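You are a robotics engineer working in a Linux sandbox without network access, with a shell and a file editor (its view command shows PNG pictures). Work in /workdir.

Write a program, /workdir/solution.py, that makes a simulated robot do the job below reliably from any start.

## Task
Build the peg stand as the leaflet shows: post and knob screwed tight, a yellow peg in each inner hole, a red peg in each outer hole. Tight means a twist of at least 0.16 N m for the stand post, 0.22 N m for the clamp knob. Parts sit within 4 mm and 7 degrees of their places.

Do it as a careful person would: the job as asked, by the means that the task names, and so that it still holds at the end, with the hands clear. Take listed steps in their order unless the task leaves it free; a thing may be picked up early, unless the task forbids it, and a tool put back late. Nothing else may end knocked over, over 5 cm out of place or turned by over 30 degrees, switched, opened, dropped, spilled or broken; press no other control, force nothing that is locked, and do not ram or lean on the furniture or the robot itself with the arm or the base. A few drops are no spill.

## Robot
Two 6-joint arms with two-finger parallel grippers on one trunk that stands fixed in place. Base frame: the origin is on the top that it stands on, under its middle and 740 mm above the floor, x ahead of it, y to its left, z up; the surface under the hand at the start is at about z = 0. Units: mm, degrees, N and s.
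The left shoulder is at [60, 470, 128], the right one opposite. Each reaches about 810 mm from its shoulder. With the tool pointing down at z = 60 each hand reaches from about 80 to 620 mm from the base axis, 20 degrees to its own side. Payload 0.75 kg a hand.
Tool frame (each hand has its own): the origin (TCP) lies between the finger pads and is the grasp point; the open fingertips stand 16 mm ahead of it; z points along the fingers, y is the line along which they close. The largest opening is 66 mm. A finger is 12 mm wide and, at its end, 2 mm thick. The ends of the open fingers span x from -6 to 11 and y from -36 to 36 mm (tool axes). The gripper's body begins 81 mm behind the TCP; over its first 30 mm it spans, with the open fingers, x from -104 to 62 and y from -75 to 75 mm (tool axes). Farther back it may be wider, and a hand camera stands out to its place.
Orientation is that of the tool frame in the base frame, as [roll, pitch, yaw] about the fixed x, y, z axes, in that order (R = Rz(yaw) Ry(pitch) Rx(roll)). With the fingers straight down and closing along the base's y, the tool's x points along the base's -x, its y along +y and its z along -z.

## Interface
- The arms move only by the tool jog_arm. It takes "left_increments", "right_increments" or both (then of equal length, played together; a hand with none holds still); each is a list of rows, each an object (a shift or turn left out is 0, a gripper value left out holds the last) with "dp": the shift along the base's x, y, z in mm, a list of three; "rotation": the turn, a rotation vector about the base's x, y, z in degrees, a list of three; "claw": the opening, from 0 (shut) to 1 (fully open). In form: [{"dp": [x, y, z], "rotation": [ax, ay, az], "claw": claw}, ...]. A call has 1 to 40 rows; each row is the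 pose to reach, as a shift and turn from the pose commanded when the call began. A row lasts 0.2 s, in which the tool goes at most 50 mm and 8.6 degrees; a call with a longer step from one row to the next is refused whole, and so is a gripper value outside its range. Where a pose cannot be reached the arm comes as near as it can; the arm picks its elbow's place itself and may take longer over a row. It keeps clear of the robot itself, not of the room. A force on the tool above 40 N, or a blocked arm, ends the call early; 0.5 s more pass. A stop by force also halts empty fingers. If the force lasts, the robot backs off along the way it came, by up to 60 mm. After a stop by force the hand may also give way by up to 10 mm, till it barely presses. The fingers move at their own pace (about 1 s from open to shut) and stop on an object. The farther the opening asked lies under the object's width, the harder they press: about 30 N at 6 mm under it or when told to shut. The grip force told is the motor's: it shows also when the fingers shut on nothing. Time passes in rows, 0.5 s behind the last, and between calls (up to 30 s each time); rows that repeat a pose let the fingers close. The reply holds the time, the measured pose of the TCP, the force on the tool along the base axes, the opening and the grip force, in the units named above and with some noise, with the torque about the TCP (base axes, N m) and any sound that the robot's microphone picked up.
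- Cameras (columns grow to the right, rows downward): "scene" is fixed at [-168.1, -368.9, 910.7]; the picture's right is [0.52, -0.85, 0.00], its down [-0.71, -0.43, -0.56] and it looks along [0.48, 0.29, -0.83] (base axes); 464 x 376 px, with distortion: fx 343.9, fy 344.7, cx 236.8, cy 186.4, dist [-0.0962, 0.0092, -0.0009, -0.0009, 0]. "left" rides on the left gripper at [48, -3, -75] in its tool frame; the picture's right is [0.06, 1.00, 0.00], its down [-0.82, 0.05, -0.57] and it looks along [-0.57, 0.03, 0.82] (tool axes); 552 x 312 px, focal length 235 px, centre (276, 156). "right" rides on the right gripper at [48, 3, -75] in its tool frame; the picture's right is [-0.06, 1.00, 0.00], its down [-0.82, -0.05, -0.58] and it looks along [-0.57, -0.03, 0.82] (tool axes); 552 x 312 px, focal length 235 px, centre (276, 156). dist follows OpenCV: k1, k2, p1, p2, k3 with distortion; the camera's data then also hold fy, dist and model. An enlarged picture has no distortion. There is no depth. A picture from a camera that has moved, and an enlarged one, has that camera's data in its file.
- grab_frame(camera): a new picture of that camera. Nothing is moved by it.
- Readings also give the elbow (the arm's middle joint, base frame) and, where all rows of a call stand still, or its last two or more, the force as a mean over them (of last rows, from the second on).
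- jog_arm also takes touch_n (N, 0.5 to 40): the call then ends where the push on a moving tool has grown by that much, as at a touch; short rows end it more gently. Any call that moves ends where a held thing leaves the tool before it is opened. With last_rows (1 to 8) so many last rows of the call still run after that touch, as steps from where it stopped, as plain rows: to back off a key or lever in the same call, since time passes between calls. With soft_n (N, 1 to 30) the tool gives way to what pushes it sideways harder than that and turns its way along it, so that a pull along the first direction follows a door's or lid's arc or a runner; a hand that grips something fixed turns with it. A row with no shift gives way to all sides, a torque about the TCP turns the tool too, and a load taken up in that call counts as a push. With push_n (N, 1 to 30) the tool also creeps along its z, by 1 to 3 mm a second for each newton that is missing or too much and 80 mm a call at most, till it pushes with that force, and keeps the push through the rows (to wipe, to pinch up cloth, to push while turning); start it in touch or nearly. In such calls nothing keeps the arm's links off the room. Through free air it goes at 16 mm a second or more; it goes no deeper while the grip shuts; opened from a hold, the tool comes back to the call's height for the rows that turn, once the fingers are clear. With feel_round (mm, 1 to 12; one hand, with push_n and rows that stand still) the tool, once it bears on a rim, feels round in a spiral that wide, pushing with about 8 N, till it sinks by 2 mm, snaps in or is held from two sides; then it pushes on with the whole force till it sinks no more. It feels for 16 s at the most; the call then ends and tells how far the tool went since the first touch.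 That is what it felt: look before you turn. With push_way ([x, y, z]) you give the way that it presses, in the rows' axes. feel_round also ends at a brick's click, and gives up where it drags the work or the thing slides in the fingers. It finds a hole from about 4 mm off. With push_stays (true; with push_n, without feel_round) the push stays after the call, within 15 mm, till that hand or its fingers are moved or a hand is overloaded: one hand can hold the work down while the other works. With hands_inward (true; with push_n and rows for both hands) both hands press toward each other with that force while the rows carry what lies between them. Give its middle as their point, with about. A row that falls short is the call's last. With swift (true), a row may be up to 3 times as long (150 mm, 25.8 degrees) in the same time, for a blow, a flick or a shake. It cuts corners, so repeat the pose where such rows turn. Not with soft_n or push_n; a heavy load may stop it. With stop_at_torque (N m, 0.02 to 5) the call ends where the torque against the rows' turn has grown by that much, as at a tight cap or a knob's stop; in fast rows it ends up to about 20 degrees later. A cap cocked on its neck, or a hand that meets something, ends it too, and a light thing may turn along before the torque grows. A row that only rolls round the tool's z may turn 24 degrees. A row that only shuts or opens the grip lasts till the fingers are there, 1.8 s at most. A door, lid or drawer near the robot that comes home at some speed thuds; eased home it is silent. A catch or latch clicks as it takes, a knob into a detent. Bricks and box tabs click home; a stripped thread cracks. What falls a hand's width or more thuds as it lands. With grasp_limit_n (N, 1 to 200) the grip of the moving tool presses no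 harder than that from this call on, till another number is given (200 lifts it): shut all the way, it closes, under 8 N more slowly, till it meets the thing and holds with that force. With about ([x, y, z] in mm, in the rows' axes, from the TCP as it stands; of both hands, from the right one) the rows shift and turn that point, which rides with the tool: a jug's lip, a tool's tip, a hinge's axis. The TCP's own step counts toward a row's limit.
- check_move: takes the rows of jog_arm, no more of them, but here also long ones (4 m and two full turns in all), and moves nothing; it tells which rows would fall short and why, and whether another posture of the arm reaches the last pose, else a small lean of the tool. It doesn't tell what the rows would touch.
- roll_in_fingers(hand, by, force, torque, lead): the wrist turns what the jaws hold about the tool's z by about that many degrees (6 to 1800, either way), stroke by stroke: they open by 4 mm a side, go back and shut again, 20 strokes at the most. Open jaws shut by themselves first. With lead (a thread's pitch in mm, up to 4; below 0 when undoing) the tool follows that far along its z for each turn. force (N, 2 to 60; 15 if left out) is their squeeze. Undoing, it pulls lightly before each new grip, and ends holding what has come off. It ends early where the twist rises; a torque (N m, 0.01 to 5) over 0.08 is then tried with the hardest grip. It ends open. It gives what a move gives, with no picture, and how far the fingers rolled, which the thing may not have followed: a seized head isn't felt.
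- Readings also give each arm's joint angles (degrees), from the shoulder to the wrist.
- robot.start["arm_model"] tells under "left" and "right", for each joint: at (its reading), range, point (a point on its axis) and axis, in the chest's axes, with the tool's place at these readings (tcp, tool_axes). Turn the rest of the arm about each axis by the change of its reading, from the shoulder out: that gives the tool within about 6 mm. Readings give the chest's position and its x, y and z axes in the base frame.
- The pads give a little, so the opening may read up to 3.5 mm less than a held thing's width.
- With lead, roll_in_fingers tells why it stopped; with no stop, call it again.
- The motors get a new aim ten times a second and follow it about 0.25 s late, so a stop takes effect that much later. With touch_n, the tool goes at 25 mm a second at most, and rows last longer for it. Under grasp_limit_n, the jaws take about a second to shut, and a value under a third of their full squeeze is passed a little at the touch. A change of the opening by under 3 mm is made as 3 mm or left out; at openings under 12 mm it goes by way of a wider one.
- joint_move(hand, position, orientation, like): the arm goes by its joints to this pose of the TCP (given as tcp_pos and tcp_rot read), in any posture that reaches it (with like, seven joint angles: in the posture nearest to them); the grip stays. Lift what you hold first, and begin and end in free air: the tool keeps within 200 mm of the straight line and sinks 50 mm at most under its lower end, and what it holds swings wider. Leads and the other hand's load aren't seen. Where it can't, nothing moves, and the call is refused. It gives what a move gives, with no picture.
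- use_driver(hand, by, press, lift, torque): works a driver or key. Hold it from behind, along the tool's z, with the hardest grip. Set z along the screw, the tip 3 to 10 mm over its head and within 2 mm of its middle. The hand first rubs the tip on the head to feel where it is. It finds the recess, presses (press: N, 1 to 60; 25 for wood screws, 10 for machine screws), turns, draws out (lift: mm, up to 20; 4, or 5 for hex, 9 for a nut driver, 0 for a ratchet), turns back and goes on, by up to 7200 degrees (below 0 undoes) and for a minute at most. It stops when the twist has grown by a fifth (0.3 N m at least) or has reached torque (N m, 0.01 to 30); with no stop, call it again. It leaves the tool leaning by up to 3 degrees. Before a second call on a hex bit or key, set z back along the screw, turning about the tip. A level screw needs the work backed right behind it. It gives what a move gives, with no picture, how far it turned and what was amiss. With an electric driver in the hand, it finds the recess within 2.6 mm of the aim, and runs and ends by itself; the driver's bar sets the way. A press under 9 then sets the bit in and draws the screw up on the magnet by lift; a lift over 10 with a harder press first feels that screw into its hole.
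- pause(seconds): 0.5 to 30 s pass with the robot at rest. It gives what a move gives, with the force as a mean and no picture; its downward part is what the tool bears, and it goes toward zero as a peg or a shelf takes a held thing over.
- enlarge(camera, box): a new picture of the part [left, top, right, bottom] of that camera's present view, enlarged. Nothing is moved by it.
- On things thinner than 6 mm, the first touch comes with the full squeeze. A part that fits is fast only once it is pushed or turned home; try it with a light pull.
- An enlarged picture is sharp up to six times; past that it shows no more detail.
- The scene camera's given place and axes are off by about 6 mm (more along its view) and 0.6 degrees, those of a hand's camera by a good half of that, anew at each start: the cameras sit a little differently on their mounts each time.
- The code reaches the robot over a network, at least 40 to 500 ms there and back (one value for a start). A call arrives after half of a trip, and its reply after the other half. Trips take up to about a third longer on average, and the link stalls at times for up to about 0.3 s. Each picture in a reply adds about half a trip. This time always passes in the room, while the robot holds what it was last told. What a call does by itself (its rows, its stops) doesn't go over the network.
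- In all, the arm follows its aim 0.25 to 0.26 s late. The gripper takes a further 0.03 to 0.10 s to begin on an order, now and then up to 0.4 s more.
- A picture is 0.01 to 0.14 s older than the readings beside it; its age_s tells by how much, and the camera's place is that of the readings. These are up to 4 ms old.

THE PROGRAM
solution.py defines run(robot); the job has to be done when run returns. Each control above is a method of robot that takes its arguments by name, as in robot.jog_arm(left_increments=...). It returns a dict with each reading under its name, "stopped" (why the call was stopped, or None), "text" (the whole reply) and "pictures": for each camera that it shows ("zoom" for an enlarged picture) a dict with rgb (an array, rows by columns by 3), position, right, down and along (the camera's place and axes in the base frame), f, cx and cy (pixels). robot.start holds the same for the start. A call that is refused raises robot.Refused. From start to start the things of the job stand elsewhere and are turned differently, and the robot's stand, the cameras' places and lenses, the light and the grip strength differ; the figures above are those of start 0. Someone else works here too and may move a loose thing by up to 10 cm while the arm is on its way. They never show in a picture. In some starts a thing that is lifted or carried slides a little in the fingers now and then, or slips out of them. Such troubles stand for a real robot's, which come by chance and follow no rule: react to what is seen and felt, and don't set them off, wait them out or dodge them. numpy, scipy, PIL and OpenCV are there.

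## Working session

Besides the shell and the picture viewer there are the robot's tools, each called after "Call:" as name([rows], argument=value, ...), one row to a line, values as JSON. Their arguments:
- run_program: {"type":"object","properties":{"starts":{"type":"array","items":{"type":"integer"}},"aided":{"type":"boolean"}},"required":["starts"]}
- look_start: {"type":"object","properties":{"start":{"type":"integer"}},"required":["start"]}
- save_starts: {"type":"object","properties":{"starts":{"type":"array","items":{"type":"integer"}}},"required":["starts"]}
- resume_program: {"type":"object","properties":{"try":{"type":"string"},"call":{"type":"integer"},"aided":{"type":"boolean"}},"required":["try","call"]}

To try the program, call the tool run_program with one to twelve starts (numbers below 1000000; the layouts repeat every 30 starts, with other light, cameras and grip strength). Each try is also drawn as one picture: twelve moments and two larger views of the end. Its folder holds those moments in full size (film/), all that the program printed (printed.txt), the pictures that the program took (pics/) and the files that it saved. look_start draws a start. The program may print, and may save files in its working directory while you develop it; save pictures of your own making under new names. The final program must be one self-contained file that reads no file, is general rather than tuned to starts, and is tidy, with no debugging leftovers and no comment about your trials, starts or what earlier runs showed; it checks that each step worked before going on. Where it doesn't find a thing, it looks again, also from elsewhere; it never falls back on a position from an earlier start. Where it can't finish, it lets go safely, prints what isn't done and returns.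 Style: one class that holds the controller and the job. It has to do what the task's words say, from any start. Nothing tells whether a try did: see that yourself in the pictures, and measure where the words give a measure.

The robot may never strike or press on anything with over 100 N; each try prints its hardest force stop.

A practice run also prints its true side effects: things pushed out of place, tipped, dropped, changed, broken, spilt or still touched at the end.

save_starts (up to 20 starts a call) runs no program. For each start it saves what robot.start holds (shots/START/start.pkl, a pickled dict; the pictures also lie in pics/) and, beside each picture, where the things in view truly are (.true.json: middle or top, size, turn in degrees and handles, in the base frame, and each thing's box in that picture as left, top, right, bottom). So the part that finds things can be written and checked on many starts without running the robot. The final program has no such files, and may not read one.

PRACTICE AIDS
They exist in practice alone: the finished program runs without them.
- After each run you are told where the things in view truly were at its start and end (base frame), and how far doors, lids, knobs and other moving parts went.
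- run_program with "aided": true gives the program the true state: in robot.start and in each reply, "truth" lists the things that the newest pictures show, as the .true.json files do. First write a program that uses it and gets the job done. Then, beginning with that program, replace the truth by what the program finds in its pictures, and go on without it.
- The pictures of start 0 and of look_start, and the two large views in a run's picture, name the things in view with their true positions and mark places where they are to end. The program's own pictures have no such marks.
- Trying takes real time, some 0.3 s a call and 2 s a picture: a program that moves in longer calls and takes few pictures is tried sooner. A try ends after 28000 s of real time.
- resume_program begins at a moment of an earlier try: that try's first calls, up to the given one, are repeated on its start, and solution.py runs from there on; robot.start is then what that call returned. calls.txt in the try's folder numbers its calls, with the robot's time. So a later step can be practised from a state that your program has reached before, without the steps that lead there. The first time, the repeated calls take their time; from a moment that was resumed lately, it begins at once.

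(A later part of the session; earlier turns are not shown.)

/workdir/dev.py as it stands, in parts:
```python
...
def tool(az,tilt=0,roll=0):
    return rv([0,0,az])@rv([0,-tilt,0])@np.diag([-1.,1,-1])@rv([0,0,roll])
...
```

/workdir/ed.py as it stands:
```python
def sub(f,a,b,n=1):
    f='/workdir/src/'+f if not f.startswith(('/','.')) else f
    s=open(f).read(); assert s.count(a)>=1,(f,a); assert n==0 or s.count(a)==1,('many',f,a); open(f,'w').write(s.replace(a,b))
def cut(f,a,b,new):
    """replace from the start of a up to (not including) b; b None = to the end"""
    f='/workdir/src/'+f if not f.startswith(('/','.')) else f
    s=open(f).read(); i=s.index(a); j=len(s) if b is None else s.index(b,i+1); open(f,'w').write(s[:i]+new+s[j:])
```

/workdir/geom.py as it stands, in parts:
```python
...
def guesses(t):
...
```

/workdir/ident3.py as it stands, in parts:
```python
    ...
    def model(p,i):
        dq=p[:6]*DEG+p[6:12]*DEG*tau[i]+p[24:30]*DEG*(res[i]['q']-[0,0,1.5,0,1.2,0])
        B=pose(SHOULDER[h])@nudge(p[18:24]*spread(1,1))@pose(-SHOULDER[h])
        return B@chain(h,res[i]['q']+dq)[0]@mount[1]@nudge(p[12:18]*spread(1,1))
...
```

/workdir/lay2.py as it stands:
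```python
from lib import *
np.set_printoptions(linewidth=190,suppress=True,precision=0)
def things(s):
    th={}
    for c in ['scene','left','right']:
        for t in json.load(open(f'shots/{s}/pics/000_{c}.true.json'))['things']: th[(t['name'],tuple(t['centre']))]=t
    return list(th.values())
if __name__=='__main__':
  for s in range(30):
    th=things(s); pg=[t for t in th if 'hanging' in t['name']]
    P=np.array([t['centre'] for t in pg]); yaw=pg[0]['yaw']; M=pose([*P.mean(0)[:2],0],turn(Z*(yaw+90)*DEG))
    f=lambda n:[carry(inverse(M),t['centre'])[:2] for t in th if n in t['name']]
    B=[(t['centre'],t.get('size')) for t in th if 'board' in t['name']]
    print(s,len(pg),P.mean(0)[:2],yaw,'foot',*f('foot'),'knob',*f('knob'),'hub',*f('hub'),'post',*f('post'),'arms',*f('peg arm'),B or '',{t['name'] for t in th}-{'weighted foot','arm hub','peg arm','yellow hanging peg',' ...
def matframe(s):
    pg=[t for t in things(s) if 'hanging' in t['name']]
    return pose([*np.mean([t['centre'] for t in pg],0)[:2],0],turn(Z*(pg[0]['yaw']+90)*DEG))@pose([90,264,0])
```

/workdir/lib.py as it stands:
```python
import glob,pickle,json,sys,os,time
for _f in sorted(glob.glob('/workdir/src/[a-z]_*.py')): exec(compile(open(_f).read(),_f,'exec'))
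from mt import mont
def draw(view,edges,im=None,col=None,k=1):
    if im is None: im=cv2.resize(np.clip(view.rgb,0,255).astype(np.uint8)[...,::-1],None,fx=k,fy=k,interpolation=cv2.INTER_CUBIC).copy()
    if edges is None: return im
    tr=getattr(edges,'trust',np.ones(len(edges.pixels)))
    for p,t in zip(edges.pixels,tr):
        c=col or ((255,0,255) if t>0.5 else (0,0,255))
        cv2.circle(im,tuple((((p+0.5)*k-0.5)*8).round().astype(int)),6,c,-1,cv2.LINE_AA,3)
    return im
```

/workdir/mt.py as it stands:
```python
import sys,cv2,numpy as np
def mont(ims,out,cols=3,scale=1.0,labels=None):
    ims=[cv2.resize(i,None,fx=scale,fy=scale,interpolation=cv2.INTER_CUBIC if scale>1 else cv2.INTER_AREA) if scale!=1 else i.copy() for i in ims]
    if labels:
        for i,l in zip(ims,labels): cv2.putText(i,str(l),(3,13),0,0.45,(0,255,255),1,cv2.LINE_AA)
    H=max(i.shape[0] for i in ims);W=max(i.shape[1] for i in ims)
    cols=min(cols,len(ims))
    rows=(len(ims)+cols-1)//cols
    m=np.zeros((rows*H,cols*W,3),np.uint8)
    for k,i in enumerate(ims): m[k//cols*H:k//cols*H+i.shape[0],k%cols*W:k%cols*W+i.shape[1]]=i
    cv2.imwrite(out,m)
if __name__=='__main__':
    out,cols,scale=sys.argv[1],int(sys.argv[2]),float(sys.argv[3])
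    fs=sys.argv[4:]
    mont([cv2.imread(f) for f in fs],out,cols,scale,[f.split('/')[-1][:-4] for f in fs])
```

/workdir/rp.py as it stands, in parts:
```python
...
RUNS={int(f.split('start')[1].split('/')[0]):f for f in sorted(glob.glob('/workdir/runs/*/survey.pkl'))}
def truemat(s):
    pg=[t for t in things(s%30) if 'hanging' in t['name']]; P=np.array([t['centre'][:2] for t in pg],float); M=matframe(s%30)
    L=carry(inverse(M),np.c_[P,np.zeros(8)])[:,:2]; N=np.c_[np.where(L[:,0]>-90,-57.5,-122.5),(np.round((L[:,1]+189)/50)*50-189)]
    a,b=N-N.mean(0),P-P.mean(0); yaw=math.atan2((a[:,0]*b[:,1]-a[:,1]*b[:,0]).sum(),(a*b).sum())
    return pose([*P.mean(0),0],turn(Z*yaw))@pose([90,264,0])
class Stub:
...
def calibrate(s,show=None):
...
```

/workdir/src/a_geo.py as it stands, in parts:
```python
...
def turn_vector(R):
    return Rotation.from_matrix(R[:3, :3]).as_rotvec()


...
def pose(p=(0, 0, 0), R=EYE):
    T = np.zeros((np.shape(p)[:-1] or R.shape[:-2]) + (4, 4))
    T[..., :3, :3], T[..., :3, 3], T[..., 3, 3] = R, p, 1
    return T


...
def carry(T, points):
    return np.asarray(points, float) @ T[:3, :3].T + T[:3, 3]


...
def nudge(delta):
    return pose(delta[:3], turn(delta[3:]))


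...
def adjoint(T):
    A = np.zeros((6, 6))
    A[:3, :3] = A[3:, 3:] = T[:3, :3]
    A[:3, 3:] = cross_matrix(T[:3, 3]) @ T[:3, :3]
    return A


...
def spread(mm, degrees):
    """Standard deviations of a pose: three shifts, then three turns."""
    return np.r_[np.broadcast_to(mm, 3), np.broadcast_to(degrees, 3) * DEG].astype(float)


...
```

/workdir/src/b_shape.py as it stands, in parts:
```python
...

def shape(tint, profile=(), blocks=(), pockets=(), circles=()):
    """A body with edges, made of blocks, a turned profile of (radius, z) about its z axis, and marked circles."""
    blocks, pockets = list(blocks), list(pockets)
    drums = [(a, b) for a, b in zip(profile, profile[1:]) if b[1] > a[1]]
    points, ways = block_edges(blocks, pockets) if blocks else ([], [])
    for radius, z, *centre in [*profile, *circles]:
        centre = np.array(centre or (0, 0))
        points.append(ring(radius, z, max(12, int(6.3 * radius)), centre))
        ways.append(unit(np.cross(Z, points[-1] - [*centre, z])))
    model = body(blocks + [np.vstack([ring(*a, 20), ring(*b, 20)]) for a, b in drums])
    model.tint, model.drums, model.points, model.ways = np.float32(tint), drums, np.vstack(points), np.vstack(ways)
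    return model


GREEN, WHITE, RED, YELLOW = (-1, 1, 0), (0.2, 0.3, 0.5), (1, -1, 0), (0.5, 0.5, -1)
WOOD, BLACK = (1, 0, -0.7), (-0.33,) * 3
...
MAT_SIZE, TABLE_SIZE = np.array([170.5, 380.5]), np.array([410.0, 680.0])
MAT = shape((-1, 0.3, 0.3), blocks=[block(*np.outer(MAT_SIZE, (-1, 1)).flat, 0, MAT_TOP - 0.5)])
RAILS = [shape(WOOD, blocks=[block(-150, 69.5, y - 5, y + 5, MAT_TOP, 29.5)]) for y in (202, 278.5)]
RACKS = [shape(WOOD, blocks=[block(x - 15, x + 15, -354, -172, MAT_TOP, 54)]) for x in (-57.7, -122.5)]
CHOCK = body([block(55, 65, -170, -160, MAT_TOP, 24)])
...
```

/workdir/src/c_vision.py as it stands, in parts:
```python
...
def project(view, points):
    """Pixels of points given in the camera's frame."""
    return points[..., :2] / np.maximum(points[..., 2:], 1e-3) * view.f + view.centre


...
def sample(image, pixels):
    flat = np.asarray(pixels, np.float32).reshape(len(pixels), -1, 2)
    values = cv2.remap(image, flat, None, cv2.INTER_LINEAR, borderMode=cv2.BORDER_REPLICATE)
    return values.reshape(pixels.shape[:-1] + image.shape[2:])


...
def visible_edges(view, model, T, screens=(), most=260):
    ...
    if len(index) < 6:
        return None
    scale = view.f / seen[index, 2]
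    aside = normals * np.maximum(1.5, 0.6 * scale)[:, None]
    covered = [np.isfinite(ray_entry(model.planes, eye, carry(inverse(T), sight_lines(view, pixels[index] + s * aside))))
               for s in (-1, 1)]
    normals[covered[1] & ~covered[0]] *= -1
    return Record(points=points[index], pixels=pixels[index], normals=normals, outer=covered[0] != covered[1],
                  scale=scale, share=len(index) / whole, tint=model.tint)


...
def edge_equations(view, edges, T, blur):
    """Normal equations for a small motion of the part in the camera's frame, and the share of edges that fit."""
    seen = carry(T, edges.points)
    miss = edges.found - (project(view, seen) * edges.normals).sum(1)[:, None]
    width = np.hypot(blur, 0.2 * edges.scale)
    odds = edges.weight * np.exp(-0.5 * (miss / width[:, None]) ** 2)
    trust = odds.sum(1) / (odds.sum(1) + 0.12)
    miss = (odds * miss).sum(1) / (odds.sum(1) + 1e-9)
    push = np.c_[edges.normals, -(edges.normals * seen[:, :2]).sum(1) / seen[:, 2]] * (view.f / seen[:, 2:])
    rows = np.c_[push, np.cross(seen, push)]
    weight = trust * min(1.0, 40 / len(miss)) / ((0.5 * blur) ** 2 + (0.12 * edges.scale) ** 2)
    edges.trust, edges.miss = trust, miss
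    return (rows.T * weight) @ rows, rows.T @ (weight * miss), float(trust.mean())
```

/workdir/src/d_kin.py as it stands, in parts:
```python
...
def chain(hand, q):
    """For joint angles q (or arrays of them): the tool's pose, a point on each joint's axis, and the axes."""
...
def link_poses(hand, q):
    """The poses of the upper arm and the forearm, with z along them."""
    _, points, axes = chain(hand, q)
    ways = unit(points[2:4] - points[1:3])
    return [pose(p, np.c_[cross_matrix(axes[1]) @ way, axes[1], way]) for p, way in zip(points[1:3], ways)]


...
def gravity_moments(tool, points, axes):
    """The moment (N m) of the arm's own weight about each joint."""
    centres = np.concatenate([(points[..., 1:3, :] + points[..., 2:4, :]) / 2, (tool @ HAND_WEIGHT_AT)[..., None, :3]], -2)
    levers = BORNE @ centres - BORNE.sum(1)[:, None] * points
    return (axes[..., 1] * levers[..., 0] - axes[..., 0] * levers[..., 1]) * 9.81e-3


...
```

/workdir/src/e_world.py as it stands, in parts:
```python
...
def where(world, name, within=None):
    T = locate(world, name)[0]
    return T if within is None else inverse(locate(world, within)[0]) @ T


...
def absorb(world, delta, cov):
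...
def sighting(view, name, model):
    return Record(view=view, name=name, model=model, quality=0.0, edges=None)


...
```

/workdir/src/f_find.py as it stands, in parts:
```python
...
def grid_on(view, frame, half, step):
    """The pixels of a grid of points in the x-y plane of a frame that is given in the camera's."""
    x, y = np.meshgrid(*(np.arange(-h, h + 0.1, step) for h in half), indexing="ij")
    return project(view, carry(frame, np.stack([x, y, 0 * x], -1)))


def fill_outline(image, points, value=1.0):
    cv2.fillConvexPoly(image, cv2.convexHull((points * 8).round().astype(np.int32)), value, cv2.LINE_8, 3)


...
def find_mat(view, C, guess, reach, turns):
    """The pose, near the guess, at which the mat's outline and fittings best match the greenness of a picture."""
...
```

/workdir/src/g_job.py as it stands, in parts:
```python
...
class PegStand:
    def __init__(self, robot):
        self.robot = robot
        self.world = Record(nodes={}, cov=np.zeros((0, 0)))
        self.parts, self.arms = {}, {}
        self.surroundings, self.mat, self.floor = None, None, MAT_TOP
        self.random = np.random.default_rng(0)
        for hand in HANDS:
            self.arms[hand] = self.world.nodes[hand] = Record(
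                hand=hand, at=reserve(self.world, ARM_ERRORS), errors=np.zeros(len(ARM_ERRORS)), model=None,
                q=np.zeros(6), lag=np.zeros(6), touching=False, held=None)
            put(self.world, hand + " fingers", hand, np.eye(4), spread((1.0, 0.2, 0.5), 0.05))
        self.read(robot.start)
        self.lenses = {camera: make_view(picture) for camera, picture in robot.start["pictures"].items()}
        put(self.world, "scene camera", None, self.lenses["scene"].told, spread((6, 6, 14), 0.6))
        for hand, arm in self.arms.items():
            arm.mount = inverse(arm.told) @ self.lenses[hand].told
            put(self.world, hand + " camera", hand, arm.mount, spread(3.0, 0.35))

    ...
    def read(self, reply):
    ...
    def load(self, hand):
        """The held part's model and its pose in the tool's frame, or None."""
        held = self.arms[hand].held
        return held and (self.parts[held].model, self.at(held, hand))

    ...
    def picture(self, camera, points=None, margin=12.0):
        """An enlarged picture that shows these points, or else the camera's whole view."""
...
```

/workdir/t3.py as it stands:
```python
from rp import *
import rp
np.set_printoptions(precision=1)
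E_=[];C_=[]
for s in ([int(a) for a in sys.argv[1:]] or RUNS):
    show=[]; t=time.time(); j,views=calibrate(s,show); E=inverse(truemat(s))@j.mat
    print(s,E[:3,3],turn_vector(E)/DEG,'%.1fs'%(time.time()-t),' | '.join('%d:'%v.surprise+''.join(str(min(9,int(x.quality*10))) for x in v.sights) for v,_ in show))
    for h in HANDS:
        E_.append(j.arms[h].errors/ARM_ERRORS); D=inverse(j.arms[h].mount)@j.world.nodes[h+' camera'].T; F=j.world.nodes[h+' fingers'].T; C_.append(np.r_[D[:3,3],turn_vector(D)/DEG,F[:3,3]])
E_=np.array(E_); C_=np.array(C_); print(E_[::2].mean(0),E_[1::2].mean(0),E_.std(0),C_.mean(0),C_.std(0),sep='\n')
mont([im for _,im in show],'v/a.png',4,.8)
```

```bash
cd /workdir && cat > id1.py <<'EOF'
from rp import *
np.set_printoptions(precision=2)
obs=[]
for s,f in RUNS.items():
    start,ev=pickle.load(open(f,'rb')); M=truemat(s); r=Stub(start); j=PegStand(r); fix={}; sg={h:np.zeros(6) for h in HANDS}; last={h:j.arms[h].q for h in HANDS}
    for e in ev:
        if e[0]=='read':
            j.read(e[1])
            for h in HANDS: d=j.arms[h].q-last[h]; sg[h]=np.where(abs(d)>.5*DEG,np.sign(d),sg[h]); last[h]=j.arms[h].q
            continue
        if e[0] in('scene','szoom'): continue
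        h=e[1]; r.pic=e[2]; v=j.picture(h); v.camera='c'
        if e[0]=='wide': fix[h]=M@inverse(find_mat(v,v.told,M,80,np.arange(-8,9,1)*DEG)); continue
        C=fix[h]@v.told
        for it in range(3):
            w=Record(nodes={},cov=np.zeros((0,0))); put(w,'c',None,C,spread(8,2.5) if it==0 else spread(15,3)); put(w,'mat',None,M,np.zeros(6))
            if it: loosen_=0
            ss=[sighting(v,'mat',m) for m in (MAT,*RAILS,*RACKS)]; v.screens=[('mat',m,pose()) for m in RAILS+RACKS]+[('c',j.arms[h].model.fingers,inverse(j.arms[h].mount))]
            for i,t in enumerate(things(s%30)):
                k,W=guesses(t)
                if k and t['tilt']==0: put(w,i,None,W[0],spread((.4,.4,.2),(.1,.1,1)),SHAPES[k]); ss.append(sighting(v,i,SHAPES[k])); v.screens.append((i,SHAPES[k],pose()))
            d,c,chi=fit(w,ss,least=.4); absorb(w,d,c); C=where(w,'c'); Q=[x.quality for x in ss if x.edges is not None]
            if np.median(Q)>.7 and it: break
        if np.median(Q)<.65: print('bad',s,h,Q); continue
        fix[h]=C@inverse(v.told); a=j.arms[h]
        obs.append(dict(s=s,h=h,q=a.q.copy(),res=a.residue.copy(),mount=a.mount,C=C,cov=w.cov[:6,:6].copy(),sg=sg[h].copy(),n=len(Q)))
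pickle.dump(obs,open('obs2.pkl','wb')); print(len(obs),np.median([np.sqrt(np.diag(o['cov']))/spread(1,1) for o in obs],0))
EOF
python id1.py
cat > id2.py <<'EOF'
from lib import *
from scipy.optimize import minimize
np.set_printoptions(precision=2,suppress=True,linewidth=200)
obs=pickle.load(open('obs2.pkl','rb')); groups={}
for o in obs: groups.setdefault((o['s'],o['h']),[]).append(o)
def feats(o,e,c):
    h=o['h']; q=o['q']+e; tool,P,A=chain(h,q); C=tool@o['res']@o['mount']@nudge(c); Ai=adjoint(inverse(C)); J=Ai@np.vstack([np.cross(P,A).T,A.T]); g=gravity_moments(tool,P,A)
    D=inverse(C)@o['C']; sh=Ai@adjoint(pose(SHOULDER[h])); L=link_poses(h,q); tl=Ai@adjoint(pose(tool[:3,3]))
    F={'off%d'%i:J[:,[i]]*DEG for i in range(6)}
    F.update({'flex%d'%i:J[:,[i]]*g[i]*DEG for i in range(1,5)})
    F.update({'bxy':sh[:,:2],'bz':sh[:,[2]],'brot':sh[:,3:5]*DEG,'cam':np.eye(6)[:,:3],'camr':np.eye(6)[:,3:]*DEG})
    F['len']=np.c_[(Ai@adjoint(L[0]))[:,2],(Ai@adjoint(L[1]))[:,2]]
    F['bend']=np.c_[(Ai@adjoint(L[0]))[:,[3,5]],(Ai@adjoint(L[1]))[:,[3]],(Ai@adjoint(pose(P[5],tool[:3,:3])))[:,3:5]]*DEG
    F['gain']=J*(o['q']-[0,0,1.3,0,1.5,0])*DEG
    F['back']=J*o['sg']*DEG
    F['ripple']=np.c_[J*np.sin(o['q']),J*np.cos(o['q'])]*DEG
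    W={'wj0':J[:,[0]]*DEG,'wj12':J[:,1:3]*DEG,'wj345':J[:,3:]*DEG,'wt':tl[:,:3],'wr':tl[:,3:]*DEG}
    return F,W,np.r_[D[:3,3],turn_vector(D)]+J@e+c,J
G=[]
for k,os_ in groups.items():
    e=np.zeros(6); c=np.zeros(6)
    for it in range(3):
        f=[feats(o,e,c) for o in os_]; A=np.vstack([np.c_[x[3],np.eye(6)] for x in f]); y=np.concatenate([x[2] for x in f]); P=np.diag(np.r_[np.full(6,2.5*DEG),spread(3,.35)]**2)
        z=P@A.T@np.linalg.solve(A@P@A.T+np.diag(np.tile(spread(2,.3),len(f))**2),y); e,c=z[:6],z[6:]
    from scipy.linalg import block_diag
    K={n:(lambda B:B@B.T)(np.vstack([x[0][n] for x in f])) for n in f[0][0]}; K.update({n:block_diag(*[x[1][n]@x[1][n].T for x in f]) for n in f[0][1]}); K['meas']=block_diag(*[o['cov'] for o in os_])
    G.append((k,K,y,{n:np.vstack([x[0][n] for x in f]) for n in f[0][0]}))
base=dict(off0=2,off1=1.5,off2=2,off3=4,off4=3,off5=2,flex1=.08,flex2=.2,flex3=.4,flex4=.4,bxy=5,bz=2,brot=.4,cam=3,camr=.35,wt=.7,wr=.12,meas=1)
def nll(p):
    t=0
    for k,K,y,_ in G:
        S=sum(K[n]*v*v for n,v in p.items()); t+=.5*(y@np.linalg.solve(S,y)+np.linalg.slogdet(S)[1])
    return t
def opt(p):
    ns=list(p); r=minimize(lambda x:nll(dict(zip(ns,np.exp(x)))),np.log(list(p.values())),method='L-BFGS-B',options=dict(maxiter=60)); return r.fun,dict(zip(ns,np.exp(r.x).round(2).tolist()))
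print(nll(base)); f,p=opt(base); print(f,p)
for extra in ({'len':1},{'bend':.3},{'gain':.3},{'back':.1},{'ripple':.3},{'wj0':.1,'wj12':.1,'wj345':.1}):
    f,q=opt({**base,**extra}); print(round(f,1),{k:q[k] for k in [*extra,'wt','wr','meas']})
f,q=opt({**base,'len':1,'bend':.3,'gain':.3,'back':.1,'ripple':.3,'wj0':.1,'wj12':.1,'wj345':.1}); print(f,q)
for n in ('flex1','flex2','flex3','flex4','back','gain','bend','brot','bz'):
  for h in HANDS:
    Z_=np.array([q[n]**2*F[n].T@np.linalg.solve(sum(K[m]*v*v for m,v in q.items()),y) for k,K,y,F in G if k[1]==h]); print(n,h,Z_.mean(0),Z_.std(0))
EOF
OMP_NUM_THREADS=1 python id2.py
```

```text
112 [0.81 0.99 0.34 0.14 0.1  0.04]
-451.9128583876381
-887.7178997823426 {'off0': 0.68, 'off1': 0.0, 'off2': 0.0, 'off3': 2.21, 'off4': 1.35, 'off5': 1.9, 'flex1': 0.0, 'flex2': 0.13, 'flex3': 1.05, 'flex4': 0.54, 'bxy': 3.54, 'bz': 4.37, 'brot': 0.59, 'cam': 1.91, 'camr': 0.28, 'wt': 0.49, 'wr': 0.0, 'meas': 4.09}
-887.7 {'len': 0.01, 'wt': 0.49, 'wr': 0.0, 'meas': 4.09}
-888.1 {'bend': 0.13, 'wt': 0.51, 'wr': 0.0, 'meas': 4.02}
-887.7 {'gain': 0.0, 'wt': 0.49, 'wr': 0.0, 'meas': 4.09}
-892.9 {'back': 0.05, 'wt': 0.19, 'wr': 0.0, 'meas': 3.97}
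-887.7 {'ripple': 0.0, 'wt': 0.49, 'wr': 0.0, 'meas': 4.09}
-893.1 {'wj0': 0.0, 'wj12': 0.09, 'wj345': 0.0, 'wt': 0.05, 'wr': 0.01, 'meas': 4.01}
-894.5651573716511 {'off0': 0.68, 'off1': 0.0, 'off2': 0.01, 'off3': 2.22, 'off4': 1.4, 'off5': 1.92, 'flex1': 0.0, 'flex2': 0.14, 'flex3': 0.97, 'flex4': 0.68, 'bxy': 3.75, 'bz': 4.2, 'brot': 0.55, 'cam': 1.99, 'camr': 0.22, 'wt': 0.01, 'wr': 0.0, 'meas': 3.91, 'len': 0.03, 'bend': 0.08, 'gain': 0.0, 'back': 0.04, 'ripple': 0.0, 'wj0': 0.0, 'wj12': 0.07, 'wj345': 0.0}
flex1 left [0.] [0.]
flex1 right [0.] [0.]
flex2 left [-0.03] [0.06]
flex2 right [-0.04] [0.09]
flex3 left [0.34] [0.45]
flex3 right [-0.11] [0.5]
flex4 left [-0.03] [0.3]
flex4 right [-0.15] [0.34]
back left [ 0.01  0.    0.   -0.    0.    0.  ] [0.01 0.02 0.01 0.01 0.02 0.02]
back right [-0.   -0.02  0.01 -0.   -0.01 -0.  ] [0.01 0.02 0.01 0.02 0.01 0.01]
gain left [0. 0. 0. 0. 0. 0.] [0. 0. 0. 0. 0. 0.]
gain right [0. 0. 0. 0. 0. 0.] [0. 0. 0. 0. 0. 0.]
bend left [ 0.01  0.01 -0.   -0.    0.01] [0.02 0.01 0.01 0.02 0.02]
bend right [ 0.02  0.01 -0.01  0.01 -0.01] [0.01 0.01 0.01 0.01 0.01]
brot left [ 0.09 -0.39] [0.28 0.31]
brot right [-0.23 -0.53] [0.43 0.28]
bz left [2.11] [2.8]
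bz right [-1.37] [2.98]
```

```bash
cd /workdir && python - <<'EOF'
s=open('id2.py').read(); s=s[:s.index('print(nll(base))')]
s+='''
q=dict(base,meas=4); R=[];Wh=[]
for k,K,y,F in G:
    r=(16*K['meas']@np.linalg.solve(sum(K[m]*v*v for m,v in q.items()),y)).reshape(-1,6); R.append(r/spread(1,1))
    for o,x in zip(groups[k],r):
        w,V=np.linalg.eigh(o['cov']/np.outer(spread(1,1/7),spread(1,1/7))); Wh.append(np.abs(V.T@(x/spread(1,1/7)))/np.sqrt(w)); ev=np.sqrt(w)
R=np.array(R); print(ev,np.median(Wh,0)*1.48)
for i,h in enumerate(HANDS):
    m=np.array([k[1]==h for k,*_ in G]); print(h); print(R[m].mean(0)); print(R[m].std(0))
'''
exec(s)
EOF
```

```text
[0.04 0.05 0.16 0.2  1.54 1.59] [0.29 0.51 2.21 2.05 2.63 2.86]
left
[[-1.54  0.07 -0.22 -0.    0.2  -0.03]
 [ 0.41  1.34 -0.1   0.16 -0.04 -0.02]
 [ 1.81  1.51  0.23  0.21 -0.24  0.05]
 [-0.06  1.65  0.92  0.22  0.04 -0.05]]
[[2.36 1.72 0.58 0.23 0.29 0.07]
 [3.79 5.03 0.58 0.66 0.48 0.12]
 [2.19 3.81 1.24 0.51 0.26 0.14]
 [3.41 4.   1.75 0.53 0.4  0.15]]
right
[[-0.99 -1.88 -0.08 -0.27  0.17 -0.08]
 [ 1.29  0.07 -0.27  0.   -0.16 -0.01]
 [-1.09  2.47  0.31  0.33  0.12  0.06]
 [-1.43  3.9   2.42  0.59  0.16  0.07]]
[[0.84 0.77 0.34 0.12 0.12 0.03]
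 [1.36 1.79 0.61 0.24 0.2  0.08]
 [1.82 3.66 0.84 0.51 0.23 0.1 ]
 [2.13 2.28 0.73 0.33 0.29 0.06]]
```

```bash
cd /workdir && python - <<'EOF'
from ed import *
sub('c_vision.py','weight = trust * min(1.0, 40 / len(miss)) / ((0.5 * blur) ** 2 + (0.12 * edges.scale) ** 2)','weight = trust * min(0.5, 16 / len(miss)) / ((0.5 * blur) ** 2 + (edges.slack * edges.scale) ** 2)')
sub('c_vision.py','tint=model.tint)','tint=model.tint, slack=model.slack)')
sub('b_shape.py','circles=()):','circles=(), slack=0.12):')
sub('b_shape.py','    return model\n\n\nGREEN','    model.slack = slack\n    return model\n\n\nGREEN')
sub('b_shape.py','MAT_TOP - 0.5)])','MAT_TOP - 0.5)], slack=1.5)')
sub('b_shape.py','29.5)])','29.5)], slack=1.0)')
sub('b_shape.py','MAT_TOP, 54)])','MAT_TOP, 54)], slack=1.0)')
EOF
python t3.py
```

```text
30 [-7.9 -3.7 -0. ] [-0.  -0.  -0.2] 1.1s 3:8788 | 0:8878 | 9:7778 | 0:6788 | 1:3888 | 4:7778 | 0:7768 | 2:8768 | 1:678 | 0:478 | 6:778 | 3:7
44 [-1.7 -3.1  0.1] [ 0.   0.  -0.2] 1.1s 12:8778 | 1:8778 | 1:7778 | 1:7868 | 5:8778 | 6:8778 | 3:8768 | 1:8678 | 7:77888 | 0:888 | 2:777 | 8:87588
34 [-1.5 -1.1 -0. ] [0.  0.  0.7] 1.1s 1:7878 | 0:8778 | 3:8768 | 1:8878 | 9:687788 | 3:8778 | 1:8778 | 10:7778 | 3:888 | 18:78878 | 2:7766 | 5:77766
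35 [ 1.3  1.2 -0.1] [0.  0.  0.4] 1.1s 9:8778 | 0:8778 | 2:8778 | 1:788 | 13:88878 | 4:8788 | 1:8788 | 0:8688 | 0:888 | 0:8888 | 3:877 | 3:8878
37 [-6.2  3.7  0. ] [0.  0.  0.7] 1.1s 11:8778 | 1:8878 | 2:7778 | 0:6788 | 1:6888 | 8:8768 | 1:8668 | 2:8768 | 1:788 | 0:578 | 5:7377 | 3:8567
38 [ 7.2 -5.6  0. ] [ 0.   0.  -0.1] 1.1s 9:8778 | 1:8878 | 6:8788 | 1:788 | 0:4878 | 9:8878 | 1:8668 | 1:8778 | 2:58888 | 0:388 | 5:7867 | 4:7877
42 [ 1.3 -1.6 -0. ] [0.  0.  0.1] 1.1s 3:8768 | 1:8778 | 3:7678 | 1:8788 | 2:8878 | 3:8888 | 2:8778 | 0:8778 | 0:888 | 0:888 | 3:8877 | 3:7875
43 [ 0.5  2.4 -0. ] [-0.   0.   0.6] 1.1s 4:8778 | 2:8778 | 3:8788 | 1:888 | 2:8778 | 12:8778 | 2:8878 | 1:7778 | 0:888 | 1:888 | 2:7876 | 3:8873
45 [ 2.2 -0.9 -0. ] [-0.   0.  -0.1] 1.1s 5:8878 | 1:7778 | 2:7678 | 12:888 | 2:8878 | 8:8878 | 0:8878 | 3:8768 | 0:888 | 1:888 | 3:777 | 10:8888
46 [-1.9 -1.3  0. ] [-0.   0.   0.5] 1.2s 8:78788 | 1:8868 | 4:8868 | 5:885788 | 4:687788 | 12:8878 | 1:8778 | 3:8778 | 1:6888 | 1:4788 | 6:68878 | 0:7867
47 [1.8 1.8 0. ] [0.  0.  0.2] 1.1s 6:8778 | 0:8778 | 4:8788 | 0:688 | 3:5788 | 10:8778 | 0:8778 | 0:8668 | 0:578 | 0:2888 | 3:676 | 7:787
49 [-3.3  0.2 -0. ] [0.  0.  0.5] 1.1s 16:8878 | 0:8888 | 5:7778 | 1:5778 | 1:3688 | 8:7788 | 2:7878 | 0:8678 | 1:588 | 0:388 | 5:7767 | 6:67767
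53 [-1.7  4.   0.1] [0.  0.  0.9] 0.9s 13:8876 | 1:8776 | 6:8776 | 11:776 | 5:7886 | 9:8878 | 1:7868 | 3:7858 | 0:78 | 1:68 | 1:555 | 0:2214
56 [-3.1 -0.2 -0. ] [-0.  -0.   0.5] 0.9s 13:8778 | 0:8778 | 7:8778 | 2:5878 | 2:6788 | 20:7778 | 3:7868 | 1:6878 | 1:788 | 5:48088 | 19:677 | 1:67688
[ 0.2  0.   0.  -0.2 -0.1 -0.5 -0.1 -0.1 -0.2 -0.3 -0.3 -0.5  0.1  0.2 -0.4  0.   0.  -0.  -0.   0.   0.  -0. ]
[ 0.6 -0.1  0.2 -0.4  0.  -0.2 -0.1 -0.2 -0.1 -0.4  0.2  0.2 -0.2 -0.6 -1.   0.1  0.  -0.  -0.   0.   0.  -0. ]
[0.3 0.3 0.2 0.5 0.5 0.9 0.3 0.3 0.2 0.3 0.6 0.6 0.4 0.5 0.7 0.  0.  0.  0.  0.  0.  0. ]
[ 0.5 -0.3 -1.5 -0.3 -0.1  0.   0.5 -0.   0.1]
[2.1 1.5 4.4 0.2 0.2 0.3 0.4 0.  0.1]
```

```bash
cd /workdir && python - <<'EOF'
from ed import *
sub('g_job.py','arm.mount, spread(3.0, 0.35))','arm.mount, spread((2.5, 2.5, 5.0), 0.35))')
EOF
cat >> src/f_find.py <<'EOF'


STEP, FIELD = 3.0, np.array([390.0, 600.0])  # the grid on which parts are sought, in the mat's frame
COLOURS = ("white", "green", "red", "yellow")


def colour_maps(view):
    """How strongly (0 to 1) each pixel has each of the parts' colours, and which pixels show the table's top."""
    free = np.ones(view.rgb.shape[:2], np.float32)
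    for model, place in [(LEAFLET, pose()), *(screen[1:] for screen in view.robot)]:
        for solid in model.solids:
            seen = carry(inverse(view.pose) @ place, solid)
            if (seen[:, 2] > 20).sum() > 2:
                fill_outline(free, project(view, np.maximum(seen, [-np.inf, -np.inf, 5])), 0.0)
    free = cv2.erode(free, np.ones((7, 7)), borderValue=0)
    logs = np.log(view.rgb + 12)
    on_mat = grid_on(view, inverse(view.pose) @ pose(MAT_TOP * Z), MAT_SIZE, 10.0)
    on_mat = sample(logs, on_mat)[sample(free, on_mat) > 0.9]
    plain = np.median(on_mat, 0) if len(on_mat) > 100 else np.median(logs[free > 0], 0) - [0.6, 0.35, 0.25]
    r, g, b = np.moveaxis(logs - plain, -1, 0)
    maps = (b - 0.35) / 0.35, (g - np.maximum(r, b) - 0.06) / 0.2, (r - g - 0.75) / 0.35, (np.minimum(r, g) - b - 0.45) / 0.35
    view.colours, view.free = dict(zip(COLOURS, np.float32(maps).clip(0, 1))), free


def mosaic(views, colour, level):
    """A colour's map as seen from above on a level, from the views that look down most steeply."""
    total, weight = 0, 1e-4
    x, y = np.meshgrid(*(np.arange(-h, h + 0.1, STEP, np.float32) for h in FIELD), indexing="ij")
    for view in views:
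        pixels = grid_on(view, inverse(view.pose) @ pose(level * Z), FIELD, STEP)
        ex, ey, ez = view.pose[:3, 3] - level * Z
        share = sample(view.free, pixels) * (ez ** 2 / (ez ** 2 + (x - ex) ** 2 + (y - ey) ** 2)) ** 3
        total, weight = total + share * sample(view.colours[colour], pixels), weight + share
    return np.float32(total / weight)
EOF
cat > t4.py <<'EOF'
from rp import *
ims=[]
for s in [int(a) for a in sys.argv[1:]]:
    j,views=calibrate(s); t=time.time()
    for v in views: colour_maps(v)
    W,G,R,Yl=[mosaic(views,c,l) for c,l in zip(COLOURS,(28,22,78,78))]; print(time.time()-t)
    im=np.stack([W,np.maximum(np.maximum(W,G*.7),Yl),np.maximum(np.maximum(W,R),Yl)],-1); ims.append((im[::-1,::-1][25:-35,20:-40]*255).astype(np.uint8))
mont(ims,'v/a.png',4,1.2,sys.argv[1:])
EOF
python t4.py 30 34 35 37 38 42 43 44 45 46 47 49 53 56 >/dev/null && echo ok
```

```text
ok
```

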